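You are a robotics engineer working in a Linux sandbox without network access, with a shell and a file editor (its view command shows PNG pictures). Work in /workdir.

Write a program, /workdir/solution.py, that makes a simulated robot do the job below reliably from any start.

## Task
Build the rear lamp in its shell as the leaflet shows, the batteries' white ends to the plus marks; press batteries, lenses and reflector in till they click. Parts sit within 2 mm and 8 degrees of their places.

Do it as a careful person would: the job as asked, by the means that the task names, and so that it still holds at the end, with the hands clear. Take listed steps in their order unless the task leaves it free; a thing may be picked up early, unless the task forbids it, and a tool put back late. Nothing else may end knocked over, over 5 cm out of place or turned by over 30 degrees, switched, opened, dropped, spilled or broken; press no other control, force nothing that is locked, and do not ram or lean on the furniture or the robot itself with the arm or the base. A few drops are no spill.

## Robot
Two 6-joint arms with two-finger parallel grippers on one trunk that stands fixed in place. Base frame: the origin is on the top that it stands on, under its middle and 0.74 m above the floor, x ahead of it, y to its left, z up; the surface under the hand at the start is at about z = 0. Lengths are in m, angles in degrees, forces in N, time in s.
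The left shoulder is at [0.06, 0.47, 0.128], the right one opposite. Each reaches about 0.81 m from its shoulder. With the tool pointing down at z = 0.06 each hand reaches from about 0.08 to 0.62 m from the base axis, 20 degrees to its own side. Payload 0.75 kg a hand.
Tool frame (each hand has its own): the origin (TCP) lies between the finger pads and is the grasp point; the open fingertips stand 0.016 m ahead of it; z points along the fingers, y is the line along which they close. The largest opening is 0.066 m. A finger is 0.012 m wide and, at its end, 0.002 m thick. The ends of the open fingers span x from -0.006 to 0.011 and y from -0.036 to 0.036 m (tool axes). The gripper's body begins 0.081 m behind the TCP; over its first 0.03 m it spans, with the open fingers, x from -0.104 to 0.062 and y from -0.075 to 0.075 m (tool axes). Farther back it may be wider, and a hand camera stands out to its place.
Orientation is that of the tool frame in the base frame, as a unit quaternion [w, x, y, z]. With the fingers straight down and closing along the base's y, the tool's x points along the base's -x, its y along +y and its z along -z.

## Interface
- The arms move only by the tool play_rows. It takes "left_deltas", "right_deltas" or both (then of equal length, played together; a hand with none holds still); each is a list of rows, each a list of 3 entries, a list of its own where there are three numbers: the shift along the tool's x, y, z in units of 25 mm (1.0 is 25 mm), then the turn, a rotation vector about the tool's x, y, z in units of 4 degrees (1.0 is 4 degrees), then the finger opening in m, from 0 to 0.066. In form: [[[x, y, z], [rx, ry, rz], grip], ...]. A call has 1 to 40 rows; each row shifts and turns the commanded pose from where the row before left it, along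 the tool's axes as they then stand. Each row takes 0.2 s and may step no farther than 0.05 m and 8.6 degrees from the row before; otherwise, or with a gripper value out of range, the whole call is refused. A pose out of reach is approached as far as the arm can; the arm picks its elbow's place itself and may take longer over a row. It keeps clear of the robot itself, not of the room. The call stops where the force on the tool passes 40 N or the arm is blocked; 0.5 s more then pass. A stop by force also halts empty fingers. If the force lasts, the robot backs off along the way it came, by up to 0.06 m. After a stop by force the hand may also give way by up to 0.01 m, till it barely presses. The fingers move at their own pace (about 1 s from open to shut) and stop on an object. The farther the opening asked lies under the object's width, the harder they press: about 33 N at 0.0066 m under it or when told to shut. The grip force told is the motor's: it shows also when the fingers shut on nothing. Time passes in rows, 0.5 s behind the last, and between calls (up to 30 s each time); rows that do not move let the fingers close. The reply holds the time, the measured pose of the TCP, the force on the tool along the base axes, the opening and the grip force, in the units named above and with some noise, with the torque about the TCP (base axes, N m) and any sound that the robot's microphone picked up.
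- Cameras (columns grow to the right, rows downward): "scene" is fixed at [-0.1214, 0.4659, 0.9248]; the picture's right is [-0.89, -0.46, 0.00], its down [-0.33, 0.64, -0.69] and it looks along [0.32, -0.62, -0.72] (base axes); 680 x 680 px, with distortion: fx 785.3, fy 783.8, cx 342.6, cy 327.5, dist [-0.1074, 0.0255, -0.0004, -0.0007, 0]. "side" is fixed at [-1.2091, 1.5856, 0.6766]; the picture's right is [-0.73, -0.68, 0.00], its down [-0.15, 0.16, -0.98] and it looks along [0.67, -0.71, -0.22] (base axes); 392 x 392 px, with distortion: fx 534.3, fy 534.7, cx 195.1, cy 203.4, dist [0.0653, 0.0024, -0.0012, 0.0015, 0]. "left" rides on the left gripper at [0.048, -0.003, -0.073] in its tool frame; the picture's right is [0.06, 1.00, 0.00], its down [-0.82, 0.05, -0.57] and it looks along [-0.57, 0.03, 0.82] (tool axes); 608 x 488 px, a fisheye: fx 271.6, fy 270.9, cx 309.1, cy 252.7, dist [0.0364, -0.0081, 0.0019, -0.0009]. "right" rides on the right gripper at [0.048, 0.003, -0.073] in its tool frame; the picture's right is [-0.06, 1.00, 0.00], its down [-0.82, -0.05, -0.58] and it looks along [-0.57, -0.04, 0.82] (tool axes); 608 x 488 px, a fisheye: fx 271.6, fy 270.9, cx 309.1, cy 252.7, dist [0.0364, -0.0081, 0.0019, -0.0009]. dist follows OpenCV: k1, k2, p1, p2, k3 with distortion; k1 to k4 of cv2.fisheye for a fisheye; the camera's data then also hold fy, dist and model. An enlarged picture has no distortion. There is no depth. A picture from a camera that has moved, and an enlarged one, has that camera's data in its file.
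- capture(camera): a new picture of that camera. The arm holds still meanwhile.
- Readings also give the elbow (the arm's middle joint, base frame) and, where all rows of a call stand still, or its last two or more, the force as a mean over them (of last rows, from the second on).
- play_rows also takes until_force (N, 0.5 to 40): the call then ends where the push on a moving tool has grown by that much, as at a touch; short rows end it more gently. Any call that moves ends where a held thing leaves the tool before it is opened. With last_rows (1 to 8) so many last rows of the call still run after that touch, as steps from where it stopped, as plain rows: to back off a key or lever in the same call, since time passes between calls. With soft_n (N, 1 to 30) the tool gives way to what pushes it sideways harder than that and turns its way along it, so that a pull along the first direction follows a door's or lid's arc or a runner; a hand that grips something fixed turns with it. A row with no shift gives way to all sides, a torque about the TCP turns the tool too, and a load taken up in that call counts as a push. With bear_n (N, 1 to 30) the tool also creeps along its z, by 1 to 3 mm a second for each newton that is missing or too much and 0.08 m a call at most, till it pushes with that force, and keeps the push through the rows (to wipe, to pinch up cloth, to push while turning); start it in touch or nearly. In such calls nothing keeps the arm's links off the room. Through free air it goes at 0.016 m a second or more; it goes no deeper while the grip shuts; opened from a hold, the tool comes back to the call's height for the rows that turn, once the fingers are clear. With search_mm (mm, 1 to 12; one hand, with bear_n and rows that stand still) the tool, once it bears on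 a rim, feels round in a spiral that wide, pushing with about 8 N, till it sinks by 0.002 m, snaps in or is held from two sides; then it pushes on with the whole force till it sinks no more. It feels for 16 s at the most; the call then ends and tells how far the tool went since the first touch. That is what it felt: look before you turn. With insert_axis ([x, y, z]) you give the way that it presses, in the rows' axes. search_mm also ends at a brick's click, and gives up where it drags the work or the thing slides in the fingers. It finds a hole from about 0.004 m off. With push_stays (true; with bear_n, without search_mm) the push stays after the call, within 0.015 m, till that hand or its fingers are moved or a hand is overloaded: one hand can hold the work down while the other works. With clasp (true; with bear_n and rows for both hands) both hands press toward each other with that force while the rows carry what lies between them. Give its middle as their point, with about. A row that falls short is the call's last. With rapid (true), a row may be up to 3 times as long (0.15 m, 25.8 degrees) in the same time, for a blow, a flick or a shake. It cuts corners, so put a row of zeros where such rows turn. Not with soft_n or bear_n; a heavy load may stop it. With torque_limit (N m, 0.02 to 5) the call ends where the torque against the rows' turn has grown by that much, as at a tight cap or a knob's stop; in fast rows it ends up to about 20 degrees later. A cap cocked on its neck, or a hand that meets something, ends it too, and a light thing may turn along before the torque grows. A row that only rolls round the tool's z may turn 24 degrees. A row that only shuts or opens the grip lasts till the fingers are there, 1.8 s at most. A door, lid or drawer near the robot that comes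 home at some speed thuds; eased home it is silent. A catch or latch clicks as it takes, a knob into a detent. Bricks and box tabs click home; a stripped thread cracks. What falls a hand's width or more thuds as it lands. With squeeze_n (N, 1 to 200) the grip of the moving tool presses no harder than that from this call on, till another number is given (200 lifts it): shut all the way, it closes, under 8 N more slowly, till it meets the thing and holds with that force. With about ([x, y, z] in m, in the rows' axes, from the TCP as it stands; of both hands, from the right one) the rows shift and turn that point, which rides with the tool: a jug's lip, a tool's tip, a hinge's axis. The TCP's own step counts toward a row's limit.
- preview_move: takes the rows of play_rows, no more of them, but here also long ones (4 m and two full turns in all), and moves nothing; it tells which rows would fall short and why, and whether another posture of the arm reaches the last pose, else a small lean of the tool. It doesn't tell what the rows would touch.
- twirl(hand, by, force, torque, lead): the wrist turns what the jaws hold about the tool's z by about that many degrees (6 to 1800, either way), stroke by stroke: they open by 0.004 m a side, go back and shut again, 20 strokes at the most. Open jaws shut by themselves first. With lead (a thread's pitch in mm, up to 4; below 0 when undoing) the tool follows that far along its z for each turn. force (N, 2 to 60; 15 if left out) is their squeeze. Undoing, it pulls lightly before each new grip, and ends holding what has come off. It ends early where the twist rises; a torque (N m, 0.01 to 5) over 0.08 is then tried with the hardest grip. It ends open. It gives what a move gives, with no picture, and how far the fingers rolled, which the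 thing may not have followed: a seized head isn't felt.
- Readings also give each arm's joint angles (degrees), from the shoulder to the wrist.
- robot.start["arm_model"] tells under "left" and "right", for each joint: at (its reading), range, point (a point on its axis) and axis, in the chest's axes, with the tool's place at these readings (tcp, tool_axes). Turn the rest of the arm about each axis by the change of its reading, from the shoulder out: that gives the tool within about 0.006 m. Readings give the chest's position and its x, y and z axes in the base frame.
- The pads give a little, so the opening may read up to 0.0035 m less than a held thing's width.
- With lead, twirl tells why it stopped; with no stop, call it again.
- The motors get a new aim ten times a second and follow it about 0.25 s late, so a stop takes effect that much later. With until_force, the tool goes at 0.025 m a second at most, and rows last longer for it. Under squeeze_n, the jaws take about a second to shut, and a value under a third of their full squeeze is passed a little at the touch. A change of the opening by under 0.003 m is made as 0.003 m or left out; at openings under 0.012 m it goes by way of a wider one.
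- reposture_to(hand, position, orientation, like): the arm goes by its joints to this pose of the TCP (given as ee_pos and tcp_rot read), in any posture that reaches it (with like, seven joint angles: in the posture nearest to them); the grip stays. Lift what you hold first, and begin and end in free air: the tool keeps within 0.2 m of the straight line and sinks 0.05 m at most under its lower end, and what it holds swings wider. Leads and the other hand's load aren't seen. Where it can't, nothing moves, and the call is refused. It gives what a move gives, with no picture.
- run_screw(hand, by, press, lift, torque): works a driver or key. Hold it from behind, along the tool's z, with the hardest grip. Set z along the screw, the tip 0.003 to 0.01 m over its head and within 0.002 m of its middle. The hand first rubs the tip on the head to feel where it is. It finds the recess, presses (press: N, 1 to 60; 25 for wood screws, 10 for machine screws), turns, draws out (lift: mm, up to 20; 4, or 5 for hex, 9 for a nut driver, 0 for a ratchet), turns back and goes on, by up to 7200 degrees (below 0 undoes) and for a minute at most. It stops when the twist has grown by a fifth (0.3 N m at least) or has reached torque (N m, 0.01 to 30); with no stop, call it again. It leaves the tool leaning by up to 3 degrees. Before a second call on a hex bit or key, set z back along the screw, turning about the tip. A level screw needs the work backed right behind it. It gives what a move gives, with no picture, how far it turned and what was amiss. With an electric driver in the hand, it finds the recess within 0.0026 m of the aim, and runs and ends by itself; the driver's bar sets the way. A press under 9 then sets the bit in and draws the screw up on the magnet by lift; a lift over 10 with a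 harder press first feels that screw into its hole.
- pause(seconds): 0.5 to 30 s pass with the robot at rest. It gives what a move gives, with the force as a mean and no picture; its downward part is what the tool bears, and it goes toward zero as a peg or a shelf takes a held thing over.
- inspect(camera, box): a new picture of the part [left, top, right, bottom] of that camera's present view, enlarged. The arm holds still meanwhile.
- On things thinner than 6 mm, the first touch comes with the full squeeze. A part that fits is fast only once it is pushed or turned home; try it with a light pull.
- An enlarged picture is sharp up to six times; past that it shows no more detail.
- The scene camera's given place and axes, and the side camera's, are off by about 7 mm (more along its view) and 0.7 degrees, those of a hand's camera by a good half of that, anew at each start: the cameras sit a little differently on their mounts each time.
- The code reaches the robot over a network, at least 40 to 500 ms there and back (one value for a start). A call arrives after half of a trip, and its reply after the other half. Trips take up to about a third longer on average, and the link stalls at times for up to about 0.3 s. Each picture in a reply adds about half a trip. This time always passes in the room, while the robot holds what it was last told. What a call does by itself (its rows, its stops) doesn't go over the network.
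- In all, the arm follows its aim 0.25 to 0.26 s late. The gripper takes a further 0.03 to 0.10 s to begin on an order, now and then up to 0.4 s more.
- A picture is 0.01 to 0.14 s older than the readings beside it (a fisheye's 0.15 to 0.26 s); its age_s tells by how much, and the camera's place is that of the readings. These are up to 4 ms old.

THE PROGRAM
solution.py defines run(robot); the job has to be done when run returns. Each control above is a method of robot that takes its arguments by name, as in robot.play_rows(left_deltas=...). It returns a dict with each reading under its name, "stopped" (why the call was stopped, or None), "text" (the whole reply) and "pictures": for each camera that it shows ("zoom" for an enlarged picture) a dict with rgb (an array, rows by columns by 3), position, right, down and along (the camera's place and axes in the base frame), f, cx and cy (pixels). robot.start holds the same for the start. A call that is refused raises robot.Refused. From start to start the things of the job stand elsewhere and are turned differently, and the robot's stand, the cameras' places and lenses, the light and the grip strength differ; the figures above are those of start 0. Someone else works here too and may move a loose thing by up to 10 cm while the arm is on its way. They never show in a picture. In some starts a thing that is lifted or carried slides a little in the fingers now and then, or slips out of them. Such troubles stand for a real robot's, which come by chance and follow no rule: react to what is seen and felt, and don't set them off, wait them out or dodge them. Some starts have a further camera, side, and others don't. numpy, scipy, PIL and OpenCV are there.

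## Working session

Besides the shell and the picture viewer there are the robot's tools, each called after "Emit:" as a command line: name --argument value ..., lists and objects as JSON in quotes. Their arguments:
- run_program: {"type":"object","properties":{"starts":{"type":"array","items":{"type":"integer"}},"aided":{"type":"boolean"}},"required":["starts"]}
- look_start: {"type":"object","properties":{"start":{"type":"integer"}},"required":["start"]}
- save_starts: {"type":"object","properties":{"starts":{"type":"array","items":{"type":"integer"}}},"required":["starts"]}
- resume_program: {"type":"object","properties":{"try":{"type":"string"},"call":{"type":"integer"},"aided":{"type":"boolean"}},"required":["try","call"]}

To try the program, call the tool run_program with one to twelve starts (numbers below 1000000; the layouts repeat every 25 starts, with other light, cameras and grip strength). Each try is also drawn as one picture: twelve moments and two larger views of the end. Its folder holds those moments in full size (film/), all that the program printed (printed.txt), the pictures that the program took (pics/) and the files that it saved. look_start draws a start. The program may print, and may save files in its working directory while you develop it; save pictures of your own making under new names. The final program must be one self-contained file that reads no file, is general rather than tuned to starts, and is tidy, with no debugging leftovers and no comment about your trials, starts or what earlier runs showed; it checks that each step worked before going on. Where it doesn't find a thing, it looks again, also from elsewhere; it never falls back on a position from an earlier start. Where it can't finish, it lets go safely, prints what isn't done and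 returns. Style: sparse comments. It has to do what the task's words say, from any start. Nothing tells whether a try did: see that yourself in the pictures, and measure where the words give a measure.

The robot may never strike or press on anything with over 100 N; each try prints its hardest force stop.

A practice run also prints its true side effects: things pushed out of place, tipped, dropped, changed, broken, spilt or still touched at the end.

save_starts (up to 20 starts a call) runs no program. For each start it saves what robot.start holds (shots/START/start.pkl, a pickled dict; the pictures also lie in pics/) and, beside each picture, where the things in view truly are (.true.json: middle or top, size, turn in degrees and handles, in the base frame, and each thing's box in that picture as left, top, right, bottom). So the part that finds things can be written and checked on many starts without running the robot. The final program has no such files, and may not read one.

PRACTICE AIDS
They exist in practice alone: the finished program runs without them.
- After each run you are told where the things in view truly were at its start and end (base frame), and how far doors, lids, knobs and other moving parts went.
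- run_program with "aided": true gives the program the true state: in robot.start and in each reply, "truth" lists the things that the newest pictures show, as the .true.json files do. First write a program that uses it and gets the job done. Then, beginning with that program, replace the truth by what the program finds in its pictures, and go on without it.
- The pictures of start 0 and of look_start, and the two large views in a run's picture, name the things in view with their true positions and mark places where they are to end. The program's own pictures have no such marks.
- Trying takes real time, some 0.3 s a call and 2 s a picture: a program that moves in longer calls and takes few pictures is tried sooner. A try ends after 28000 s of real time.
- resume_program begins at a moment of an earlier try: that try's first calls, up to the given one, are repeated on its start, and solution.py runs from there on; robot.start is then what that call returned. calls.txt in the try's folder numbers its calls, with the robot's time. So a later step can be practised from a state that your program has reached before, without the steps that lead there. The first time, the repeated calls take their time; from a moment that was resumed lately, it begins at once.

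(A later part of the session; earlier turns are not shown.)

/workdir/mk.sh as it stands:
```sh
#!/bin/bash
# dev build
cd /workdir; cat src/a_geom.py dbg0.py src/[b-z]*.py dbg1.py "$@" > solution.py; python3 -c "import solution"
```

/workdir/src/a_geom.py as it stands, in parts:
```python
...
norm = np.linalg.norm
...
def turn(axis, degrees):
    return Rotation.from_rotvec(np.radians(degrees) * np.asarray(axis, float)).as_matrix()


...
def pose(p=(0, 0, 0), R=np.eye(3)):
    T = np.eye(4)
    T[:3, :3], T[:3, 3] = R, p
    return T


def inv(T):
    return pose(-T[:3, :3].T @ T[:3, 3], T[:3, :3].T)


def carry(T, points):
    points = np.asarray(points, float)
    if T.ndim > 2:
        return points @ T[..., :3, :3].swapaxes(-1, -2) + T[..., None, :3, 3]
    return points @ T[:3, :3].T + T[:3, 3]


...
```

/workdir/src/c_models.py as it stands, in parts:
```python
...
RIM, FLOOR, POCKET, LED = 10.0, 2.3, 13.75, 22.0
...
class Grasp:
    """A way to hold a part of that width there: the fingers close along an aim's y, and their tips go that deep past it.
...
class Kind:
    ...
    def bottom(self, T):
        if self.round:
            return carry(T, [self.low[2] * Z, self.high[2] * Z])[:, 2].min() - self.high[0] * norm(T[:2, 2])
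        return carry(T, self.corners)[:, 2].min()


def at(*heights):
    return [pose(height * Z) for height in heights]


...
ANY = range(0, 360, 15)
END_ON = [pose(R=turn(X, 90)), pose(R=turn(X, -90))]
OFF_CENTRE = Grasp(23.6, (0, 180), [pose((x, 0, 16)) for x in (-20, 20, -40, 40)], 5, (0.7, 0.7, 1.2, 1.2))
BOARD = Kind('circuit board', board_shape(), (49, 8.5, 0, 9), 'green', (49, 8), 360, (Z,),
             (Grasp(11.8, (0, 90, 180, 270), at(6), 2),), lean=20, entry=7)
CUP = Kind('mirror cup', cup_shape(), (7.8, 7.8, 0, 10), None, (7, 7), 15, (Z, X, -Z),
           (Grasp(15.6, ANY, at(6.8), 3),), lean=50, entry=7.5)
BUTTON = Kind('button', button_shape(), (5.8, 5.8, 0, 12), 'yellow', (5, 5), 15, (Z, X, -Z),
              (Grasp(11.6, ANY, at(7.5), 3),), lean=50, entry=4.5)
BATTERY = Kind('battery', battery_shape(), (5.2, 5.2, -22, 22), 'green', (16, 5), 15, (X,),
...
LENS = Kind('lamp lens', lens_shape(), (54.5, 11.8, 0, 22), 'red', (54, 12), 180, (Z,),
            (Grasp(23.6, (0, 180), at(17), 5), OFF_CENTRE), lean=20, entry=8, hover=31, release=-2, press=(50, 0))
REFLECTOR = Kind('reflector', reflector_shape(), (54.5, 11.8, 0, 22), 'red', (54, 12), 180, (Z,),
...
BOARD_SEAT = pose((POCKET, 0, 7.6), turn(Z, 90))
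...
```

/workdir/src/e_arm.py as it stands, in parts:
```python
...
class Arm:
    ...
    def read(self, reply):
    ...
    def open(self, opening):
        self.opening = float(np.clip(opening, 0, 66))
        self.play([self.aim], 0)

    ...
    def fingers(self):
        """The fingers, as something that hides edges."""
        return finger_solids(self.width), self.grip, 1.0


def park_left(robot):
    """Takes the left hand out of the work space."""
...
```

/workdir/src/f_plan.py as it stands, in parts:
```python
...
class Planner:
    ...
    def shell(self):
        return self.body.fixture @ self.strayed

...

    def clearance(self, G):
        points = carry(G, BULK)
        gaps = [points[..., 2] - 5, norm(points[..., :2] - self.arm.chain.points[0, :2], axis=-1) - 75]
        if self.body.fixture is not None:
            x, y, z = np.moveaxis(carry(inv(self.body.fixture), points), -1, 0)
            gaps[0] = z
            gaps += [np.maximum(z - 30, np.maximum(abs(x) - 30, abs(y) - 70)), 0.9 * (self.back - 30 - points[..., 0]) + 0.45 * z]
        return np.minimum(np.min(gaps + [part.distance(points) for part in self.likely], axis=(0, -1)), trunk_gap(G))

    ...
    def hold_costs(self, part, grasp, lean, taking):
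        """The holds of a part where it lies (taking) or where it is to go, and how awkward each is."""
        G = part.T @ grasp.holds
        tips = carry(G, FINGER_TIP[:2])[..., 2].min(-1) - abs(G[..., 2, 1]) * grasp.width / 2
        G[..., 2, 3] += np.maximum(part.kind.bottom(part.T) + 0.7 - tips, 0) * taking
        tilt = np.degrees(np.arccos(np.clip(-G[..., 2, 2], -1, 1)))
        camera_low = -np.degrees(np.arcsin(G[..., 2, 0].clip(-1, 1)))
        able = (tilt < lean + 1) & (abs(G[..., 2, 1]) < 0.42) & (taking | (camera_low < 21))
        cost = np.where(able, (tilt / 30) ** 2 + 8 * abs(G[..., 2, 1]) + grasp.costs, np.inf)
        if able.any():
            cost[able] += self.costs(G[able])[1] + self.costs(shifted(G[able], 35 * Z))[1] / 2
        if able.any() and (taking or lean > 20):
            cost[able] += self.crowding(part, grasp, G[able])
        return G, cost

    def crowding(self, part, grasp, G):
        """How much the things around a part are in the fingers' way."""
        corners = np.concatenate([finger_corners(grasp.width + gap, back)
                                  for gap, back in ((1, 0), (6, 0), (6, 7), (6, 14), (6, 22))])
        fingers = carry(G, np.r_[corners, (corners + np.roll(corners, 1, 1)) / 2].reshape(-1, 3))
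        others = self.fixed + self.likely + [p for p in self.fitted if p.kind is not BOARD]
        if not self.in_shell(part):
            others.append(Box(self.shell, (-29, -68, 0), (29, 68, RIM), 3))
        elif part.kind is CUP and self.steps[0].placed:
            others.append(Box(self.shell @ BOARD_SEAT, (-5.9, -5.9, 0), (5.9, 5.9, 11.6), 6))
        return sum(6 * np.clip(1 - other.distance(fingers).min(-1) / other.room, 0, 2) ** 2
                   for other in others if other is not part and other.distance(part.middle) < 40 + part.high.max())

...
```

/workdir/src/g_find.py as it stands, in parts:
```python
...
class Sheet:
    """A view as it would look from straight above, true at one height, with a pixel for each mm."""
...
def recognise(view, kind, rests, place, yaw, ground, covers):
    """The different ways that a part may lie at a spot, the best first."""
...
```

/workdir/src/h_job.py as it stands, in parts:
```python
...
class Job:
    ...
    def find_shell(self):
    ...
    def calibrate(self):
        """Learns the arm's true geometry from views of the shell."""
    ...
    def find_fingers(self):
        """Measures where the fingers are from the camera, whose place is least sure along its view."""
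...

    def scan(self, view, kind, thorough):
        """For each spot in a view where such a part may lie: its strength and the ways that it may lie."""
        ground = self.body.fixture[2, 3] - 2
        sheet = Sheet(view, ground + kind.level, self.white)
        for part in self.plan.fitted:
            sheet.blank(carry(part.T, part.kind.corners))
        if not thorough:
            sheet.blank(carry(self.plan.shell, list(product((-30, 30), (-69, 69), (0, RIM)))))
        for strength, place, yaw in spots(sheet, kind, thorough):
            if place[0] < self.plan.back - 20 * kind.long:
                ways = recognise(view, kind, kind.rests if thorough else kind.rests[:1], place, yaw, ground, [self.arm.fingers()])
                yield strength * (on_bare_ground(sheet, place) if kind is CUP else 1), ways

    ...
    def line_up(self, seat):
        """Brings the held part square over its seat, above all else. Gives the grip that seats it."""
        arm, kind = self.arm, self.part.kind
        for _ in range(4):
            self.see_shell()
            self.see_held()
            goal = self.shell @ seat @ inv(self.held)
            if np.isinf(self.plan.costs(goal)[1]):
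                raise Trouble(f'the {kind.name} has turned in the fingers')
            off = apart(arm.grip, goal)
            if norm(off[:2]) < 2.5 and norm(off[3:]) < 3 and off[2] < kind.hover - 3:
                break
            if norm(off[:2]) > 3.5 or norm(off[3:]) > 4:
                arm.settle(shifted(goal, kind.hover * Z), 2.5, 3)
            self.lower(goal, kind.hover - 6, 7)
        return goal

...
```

```bash
cd /workdir; python3 - <<'E'
import re
def sub(f,a,b):
    s=open(f).read(); assert s.count(a)==1,(f,a,s.count(a)); open(f,'w').write(s.replace(a,b))
sub('src/h_job.py',"""            if norm(off[:2]) < 2.5 and norm(off[3:]) < 3 and off[2] < kind.hover - 3:
                break
            if norm(off[:2]) > 3.5 or norm(off[3:]) > 4:
""","""            low = off[2] < kind.hover - 3
            if low and norm(off[:2]) < 2.5 and norm(off[3:]) < 3:
                break
            if low or norm(off[:2]) > 3.5 or norm(off[3:]) > 4:
""")
sub('src/c_models.py',"OFF_CENTRE), lean=20, entry=8, hover=31, release=-2","OFF_CENTRE), lean=20, entry=8, hover=35, release=-2")
sub('src/f_plan.py',"""        G[..., 2, 3] += np.maximum(part.kind.bottom(part.T) + 0.7 - tips, 0) * taking
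""","""        lowest = part.kind.bottom(part.T) + (3 if part.kind is BOARD else 0.7)
        G[..., 2, 3] += np.maximum(lowest - tips, 0) * taking
""")
sub('src/f_plan.py',"""        elif part.kind is CUP and self.steps[0].placed:
""","""        elif self.steps[0].placed and (part.kind is CUP or part.kind is BUTTON and part.T[2, 2] < 0.7):
""")
sub('src/h_job.py','''    def scan(self, view, kind, thorough):
        """For each spot in a view where such a part may lie: its strength and the ways that it may lie."""
        ground = self.body.fixture[2, 3] - 2
        sheet = Sheet(view, ground + kind.level, self.white)
''','''    def scan(self, view, kind, thorough):
        """For each spot in a view where such a part may lie: its strength and the ways that it may lie."""
        sheet = Sheet(view, self.body.fixture[2, 3] - 2 + kind.level, self.white)
''')
sub('src/h_job.py','''                ways = recognise(view, kind, kind.rests if thorough else kind.rests[:1], place, yaw, ground, [self.arm.fingers()])
''','''                rests = kind.rests if thorough else kind.rests[:1]
                ways = recognise(view, kind, rests, place, yaw, self.plan.ground(kind, place), [self.arm.fingers()])
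''')
sub('src/f_plan.py','''    def clearance(self, G):
''','''    def ground(self, kind, place):
        """The height of what a loose part lies on there: the bench, the shell's floor or the board."""
        x, y, _ = carry(inv(self.shell), place)
        if kind.long or abs(x) > 29 or abs(y) > 58:
            return self.shell[2, 3] - 2
        return self.shell[2, 3] + (BOARD_SEAT[2, 3] + 1.6 if x > 0 and self.steps[0].placed else FLOOR + 2)

    def clearance(self, G):
''')
sub('src/c_models.py',"""           (Grasp(15.6, ANY, at(6.8), 3),), lean=50, entry=7.5)""","""           (Grasp(15.6, ANY, at(6.8), 3),), lean=50, entry=7.5)""")
sub('src/c_models.py',"""              (Grasp(11.6, ANY, at(7.5), 3),), lean=50, entry=4.5)""","""              (Grasp(11.6, ANY, at(7.5), 3), Grasp(12, ANY, pose(6 * Z) @ END_ON, 2, 2.5)), lean=50, entry=4.5)""")
sub('src/c_models.py',"""END_ON = [pose(R=turn(X, 90)), pose(R=turn(X, -90))]""","""END_ON = np.array([pose(R=turn(X, 90)), pose(R=turn(X, -90))])""")
E
cat > x15.py <<'E'


_build = Job.build
def build(self):
    park_left(self.robot)
    self.plan.go = self.plan.go
    self.find_shell(); self.calibrate(); self.find_fingers()
    for step in self.steps[:6]: step.placed = True
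    for step in self.steps[4:6]: step.sure = True
    self.find_shell = self.calibrate = self.find_fingers = lambda: None
    _build(self)
Job.build = build
E
./mk.sh x15.py; R=runs/056_start134; ls $R/pics/*.png | awk -F/ '{print $4}' | sed -n '115,124p' | tr '\n' ' '; sed -n '425,460p' $R/calls.txt | tr '\n' ';'
```

```text
415_zoom.png 433_zoom.png 437_zoom.png 439_zoom.png 441_zoom.png 444_zoom.png 445_zoom.png 453_zoom.png 455_zoom.png 457_zoom.png 425 754.9 s play_rows;426 755.2 s inspect;427 755.6 s inspect;428 759.6 s play_rows;429 759.7 s inspect;430 760.2 s inspect;431 766.4 s play_rows;432 766.5 s inspect;433 767.0 s inspect;434 767.6 s preview_move;435 769.9 s play_rows;436 770.1 s inspect;437 772.2 s play_rows;438 773.9 s play_rows;439 775.6 s play_rows;440 777.3 s play_rows;441 778.9 s play_rows;442 780.9 s play_rows;443 781.1 s inspect;444 783.4 s play_rows;445 783.6 s inspect;446 784.0 s inspect;447 786.0 s play_rows;448 787.9 s play_rows;449 789.8 s play_rows;450 790.0 s inspect;451 790.4 s inspect;452 792.5 s play_rows;453 794.4 s play_rows;454 796.3 s play_rows;455 798.1 s play_rows;456 799.9 s play_rows;457 801.4 s play_rows;458 803.4 s play_rows;459 805.3 s play_rows;460 806.8 s play_rows;
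```

```bash
cd /workdir; R=runs/056_start134; grep inspect $R/calls.txt | sed -n '113,116p'; tail -1 $R/calls.txt; ls runs | tail -3
```

```text
390 691.3 s inspect
392 694.2 s inspect
394 697.9 s inspect
397 706.6 s inspect
880 1872.4 s inspect
056_start134
056_start135
056_start136
```

```bash
cd /workdir; R=runs/056_start134; awk '{printf "%s%s ", $1, substr($4,1,2)}' $R/calls.txt | cut -d' ' -f340-440; ls $R/pics/*_zoom.png | wc -l; grep -c inspect $R/calls.txt; ls $R/o*.jpg | tail -1
```

```text
340pl 341pl 342pl 343pl 344pl 345pl 346pl 347pl 348pl 349pl 350in 351pl 352pl 353pl 354pl 355pl 356pl 357pl 358pl 359pl 360pl 361pl 362pl 363pl 364pl 365pl 366pl 367pl 368pl 369in 370pl 371pl 372pl 373pl 374pl 375pl 376pl 377pl 378pl 379pl 380pl 381pl 382pl 383pl 384pl 385pl 386pl 387in 388pr 389pl 390in 391pl 392in 393pl 394in 395pr 396pl 397in 398in 399pl 400pl 401pl 402pl 403pl 404pl 405pl 406in 407pl 408in 409pl 410in 411pl 412pl 413pl 414pl 415pl 416pl 417pl 418pl 419pl 420pl 421pl 422pl 423pl 424in 425pl 426in 427in 428pl 429in 430in 431pl 432in 433in 434pr 435pl 436in 437pl 438pl 439pl 440pl
271
271
runs/056_start134/o251.jpg
```

Emit:
resume_program --try "056_start134" --call 423

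```text
start 134: the program crashed; ended at 753 s after 0 calls; force stops 0; side effects: none; picture: runs/057_start134/film.png
truly, at the start (base frame, m): circuit board middle [0.328, -0.042, 0.016], turned 18.0 degrees; mirror cup middle [0.232, -0.223, 0.009], turned 35.0 degrees; mirror cup middle [0.139, -0.028, 0.005], turned 45.0 degrees; lamp button middle [0.158, -0.191, 0.006], turned 143.0 degrees; battery middle [0.238, -0.288, 0.009], turned -71.0 degrees; side lens middle [0.403, -0.125, 0.007], turned -151.0 degrees; battery middle [0.277, -0.369, 0.009], turned -82.0 degrees; side lens middle [0.123, -0.112, 0.003], turned -107.0 degrees; lamp lens middle [0.086, -0.235, 0.011], turned 81.0 degrees; reflector middle [0.41, -0.462, 0.013], turned 85.0 degrees; scrap tray middle [0.295, 0.082, 0.011], turned -90.0 degrees; thumb nut middle [0.277, 0.188, 0.013], turned -90.0 degrees; worn jockey wheel middle [0.47, 0.053, 0.003], turned -90.0 degrees; thumb nut middle [0.222, 0.188, 0.013], turned -90.0 degrees; lamp shell middle [0.33, -0.21, 0.012], turned -90.0 degrees; worn jockey wheel middle [0.47, 0.115, 0.003], turned -90.0 degrees
truly, at the end (base frame, m): circuit board middle [0.343, -0.21, 0.018], turned -90.0 degrees; mirror cup middle [0.343, -0.188, 0.019], turned 9.0 degrees; mirror cup middle [0.343, -0.233, 0.02], turned 44.0 degrees; lamp button middle [0.344, -0.221, 0.024], turned -90.0 degrees; battery middle [0.316, -0.235, 0.016], turned -90.0 degrees; side lens middle [0.403, -0.125, 0.007], turned -151.0 degrees; battery middle [0.316, -0.186, 0.016], turned -90.0 degrees; side lens middle [0.123, -0.112, 0.003], turned -107.0 degrees; lamp lens middle [0.338, -0.358, 0.015], turned 1.0 degrees; reflector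 middle [0.41, -0.462, 0.013], turned 85.0 degrees; lamp shell middle [0.33, -0.21, 0.012], turned -90.0 degrees; new jockey wheel middle [0.238, 0.355, 0.015], turned -90.0 degrees; leaflet middle [0.616, -0.218, 0.133], turned -92.0 degrees; new jockey wheel middle [0.238, 0.27, 0.015], turned -90.0 degrees; worn jockey wheel middle [0.47, 0.053, 0.003], turned -90.0 degrees; scrap tray middle [0.295, 0.082, 0.011], turned -90.0 degrees
Traceback (most recent call last):
  File "solution.py", line 1872, in run
    job = Job(robot)
  File "solution.py", line 1331, in __init__
    self.robot, self.arm = robot, Arm(robot)
                                  ~~~^^^^^^^
  File "solution.py", line 704, in __init__
    self.lens = robot.start['pictures']['right']
                ~~~~~~~~~~~~~~~~~~~~~~~^^^^^^^^^
KeyError: 'right'
```

```bash
cd /workdir; grep -l "pictures" x*.py dbg*.py | tr '\n' ' '; grep -n "'pictures'\|arm_model" x*.py dbg1.py src/*.py | cut -c1-190 | head -20
```

```text
x14.py x14.py:15:    rng = np.random.default_rng(int(abs(self.robot.start['pictures']['scene']['rgb'].sum())))
x5.py:25:    pickle.dump((out, robot.start['arm_model'], robot.start['chest position']), open('prev.pkl', 'wb'))
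src/d_kin.py:9:        model = start['arm_model'][side]
src/e_arm.py:34:        self.lens = robot.start['pictures']['right']
src/e_arm.py:156:        return View(reply['pictures']['zoom'], camera)
```

```bash
cd /workdir; cat > x15.py <<'E'


_build, _run = Job.build, run
def build(self):
    self.find_shell(); self.calibrate(); self.find_fingers()
    for step in self.steps[:6]: step.placed = True
    for step in self.steps[4:6]: step.sure = True
    self.find_shell = self.calibrate = self.find_fingers = lambda: None
    _build(self)
Job.build = build
def run(robot):
    robot.start['pictures'] = robot.capture(camera='right')['pictures']
    print(list(robot.start))
    _run(robot)
E
./mk.sh x15.py
```

```text
(no output)
```

Emit:
resume_program --try "056_start134" --call 423

```text
start 134: the program ran to its end; ended at 1886 s after 583 calls; force stops 0; side effects: none; picture: runs/058_start134/film.png
truly, at the start (base frame, m): circuit board middle [0.328, -0.042, 0.016], turned 18.0 degrees; mirror cup middle [0.232, -0.223, 0.009], turned 35.0 degrees; mirror cup middle [0.139, -0.028, 0.005], turned 45.0 degrees; lamp button middle [0.158, -0.191, 0.006], turned 143.0 degrees; battery middle [0.238, -0.288, 0.009], turned -71.0 degrees; side lens middle [0.403, -0.125, 0.007], turned -151.0 degrees; battery middle [0.277, -0.369, 0.009], turned -82.0 degrees; side lens middle [0.123, -0.112, 0.003], turned -107.0 degrees; lamp lens middle [0.086, -0.235, 0.011], turned 81.0 degrees; reflector middle [0.41, -0.462, 0.013], turned 85.0 degrees; scrap tray middle [0.295, 0.082, 0.011], turned -90.0 degrees; thumb nut middle [0.277, 0.188, 0.013], turned -90.0 degrees; worn jockey wheel middle [0.47, 0.053, 0.003], turned -90.0 degrees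; thumb nut middle [0.222, 0.188, 0.013], turned -90.0 degrees; lamp shell middle [0.33, -0.21, 0.012], turned -90.0 degrees; worn jockey wheel middle [0.47, 0.115, 0.003], turned -90.0 degrees
truly, at the end (base frame, m): circuit board middle [0.344, -0.21, 0.018], turned -90.0 degrees; mirror cup middle [0.344, -0.188, 0.019], turned 12.0 degrees; mirror cup middle [0.344, -0.232, 0.019], turned 96.0 degrees; lamp button middle [0.344, -0.209, 0.027], turned 147.0 degrees; battery middle [0.316, -0.235, 0.016], turned -90.0 degrees; side lens middle [0.33, -0.149, 0.018], turned 90.0 degrees; battery middle [0.316, -0.186, 0.016], turned -90.0 degrees; side lens middle [0.33, -0.272, 0.018], turned -90.0 degrees; lamp lens middle [0.344, -0.21, 0.018], turned 90.0 degrees; reflector middle [0.316, -0.21, 0.018], turned 90.0 degrees; lamp shell middle [0.33, -0.21, 0.012], turned -90.0 degrees; new jockey wheel middle [0.238, 0.355, 0.015], turned -90.0 degrees; new jockey wheel middle [0.238, 0.27, 0.015], turned -90.0 degrees; leaflet middle [0.616, -0.218, 0.133], turned -92.0 degrees; scrap tray middle [0.295, 0.082, 0.011], turned -90.0 degrees; thumb nut middle [0.277, 0.188, 0.013], turned -90.0 degrees
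['stopped', 'text', 'time_s', 'left_ee_pos', 'left_tcp_rot', 'left_wrist_force', 'left_mean force', 'left_ft_torque', 'left_width', 'left_finger_force', 'left_joint angles', 'left_elbow', 'right_ee_pos', 'right_tcp_rot', 'right_wrist_force', 'right_mean force', 'right_ft_torque', 'right_width', 'right_finger_force', 'right_joint angles', 'right_elbow', "right joints allow a turn about the tool's z of", 'chest position', 'chest axes', 'pictures', 'arm_model']
The rear lamp is built.
```

```bash
cd /workdir; grep "TROUBLE\|cost\|restage\|width\|over" runs/058_start134/log.txt | cut -c1-140 | head -50; ./final.sh; cat final.sh | head -40
```

```text
 25 TROUBLE mirror cup did not seat
 25 mirror cup [ 343.94 -239.48   18.41] cost 0.11 tilt 6.85
 26   over 0.70 [0.33 0.22 0.4  0.69 0.06 0.01]
 26   width 13.50 33.30 [ 0.19 -1.08  0.82 -0.2  -0.02  0.12]
 51 TROUBLE button did not seat
 72 button [ 329.2  -223.41   20.79] cost 35.35 tilt 40.02
 72   restage 11.81 7.14
 73   over 0.73 [ 0.52 -0.01 -0.64  0.46  0.11  0.46]
 73   width 11.30 33.10 [ 0.44 -0.04 -0.64 -0.32  0.5  -0.21]
 83 button [ 242.67 -235.29    8.29] cost 4.52 tilt 45.21
 84   over 0.75 [ 0.03  0.28  0.51  0.24  0.28 -0.25]
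 84   width 10.40 33.50 [-0.89 -0.24 -0.16  0.06  0.05 -0.14]
 94 lamp lens [ 337.46 -364.51   13.26] cost 0.17 tilt 1.23
 95   over 0.70 [ 0.29  0.25 -0.42 -0.29 -0.8   0.11]
 95   width 23.00 33.00 [ 0.49 -0.23  0.44  0.17  0.12 -0.15]
103 reflector [ 407.8  -469.22    9.83] cost 0.04 tilt 1.89
104   over 0.68 [ 0.17 -0.11  0.83  1.31 -0.28 -0.17]
104   width 23.00 33.00 [-0.21  0.32 -0.24 -0.07  0.01 -0.35]
114 side lens [ 125.   -115.37    3.66] cost inf tilt 89.43
114   restage 0.05 5.13
115   over 0.76 [-0.01 -0.13 -0.12  0.11 -0.08  0.1 ]
115   width 38.20 33.00 [-0.69 -0.59  0.36 -0.25  0.1  -0.23]
119 side lens [ 401.94 -354.75    4.51] cost 5.39 tilt 45.85
120   over 0.79 [-0.2  -0.44  0.59 -0.72 -0.65  0.27]
120   width 38.20 33.10 [ 0.2  -0.1   0.67 -0.04 -0.01  0.11]
132 side lens [ 404.86 -131.93    5.29] cost inf tilt 89.21
132   restage 0.03 4.96
133   over 0.79 [-0.25  0.03  0.32  0.14 -0.23  0.04]
133   width 38.20 32.70 [-0.27  0.51  0.11  0.02  0.01  0.07]
137 side lens [ 402.52 -355.49    4.58] cost 5.20 tilt 45.76
138   over 0.78 [-0.05 -0.36  0.28 -0.66 -0.58  0.21]
138   width 38.20 33.50 [-0.61  0.85 -0.39  0.09  0.11  0.14]
once: ['__post_init__', 'run']
lines 1843 longest 131 over130 1
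#!/bin/bash
cd /workdir; cat src/*.py | grep -v '  #D$' > solution.py
python3 -c "import solution" && grep -n "note(\|TRUTH\|KIN\b\|\.reply\|finish(\|#D" solution.py
python3 - <<'P'
import ast,re,collections
s=open('solution.py').read(); t=ast.parse(s)
words=collections.Counter(re.findall(r'[A-Za-z_]\w*',s))
names={n.name for n in ast.walk(t) if isinstance(n,(ast.FunctionDef,ast.ClassDef))}|{n.id for n in ast.walk(t) if isinstance(n,ast.Name)}|{n.attr for n in ast.walk(t) if isinstance(n,ast.Attribute) and isinstance(n.ctx,ast.Store)}|{a.asname or a.name for n in ast.walk(t) if isinstance(n,(ast.Import,ast.ImportFrom)) for a in n.names}
import builtins
print('once:',[n for n in names if words[n]==1 and not hasattr(builtins,n)])
for f in ast.walk(t):
    if isinstance(f,ast.FunctionDef):
        st={n.id for n in ast.walk(f) if isinstance(n,ast.Name) and isinstance(n.ctx,ast.Store)}|{a.arg for a in f.args.args}
        ld={n.id for n in ast.walk(f) if isinstance(n,ast.Name) and isinstance(n.ctx,ast.Load)}
        if st-ld-{'_','self'}: print('unused',f.name,st-ld-{'_','self'})
print('lines',s.count('\n'),'longest',max(map(len,s.split('\n'))),'over130',sum(len(l)>130 for l in s.split('\n')))
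P
```

```bash
cd /workdir; awk 'length>130' solution.py
```

```text
    aims = [pose(11 * Z, turn(X, -roll)) @ pose((x, 0, height), turn(Z, spin)) for spin in (0, 180) for x in (0, -20, 20, -40, 40)]
```

```bash
cd /workdir; python3 - <<'E'
def sub(f,a,b):
    s=open(f).read(); assert s.count(a)==1,(f,a,s.count(a)); open(f,'w').write(s.replace(a,b))
sub('src/c_models.py',"""    aims = [pose(11 * Z, turn(X, -roll)) @ pose((x, 0, height), turn(Z, spin)) for spin in (0, 180) for x in (0, -20, 20, -40, 40)]
""","""    aims = [pose(11 * Z, turn(X, -roll)) @ pose((x, 0, height), turn(Z, spin))
            for spin in (0, 180) for x in (0, -20, 20, -40, 40)]
""")
E
./final.sh; mkdir -p old/src_1015; cp src/*.py old/src_1015/; ./mk.sh
```

```text
once: ['__post_init__', 'run']
lines 1844 longest 130 over130 0
```

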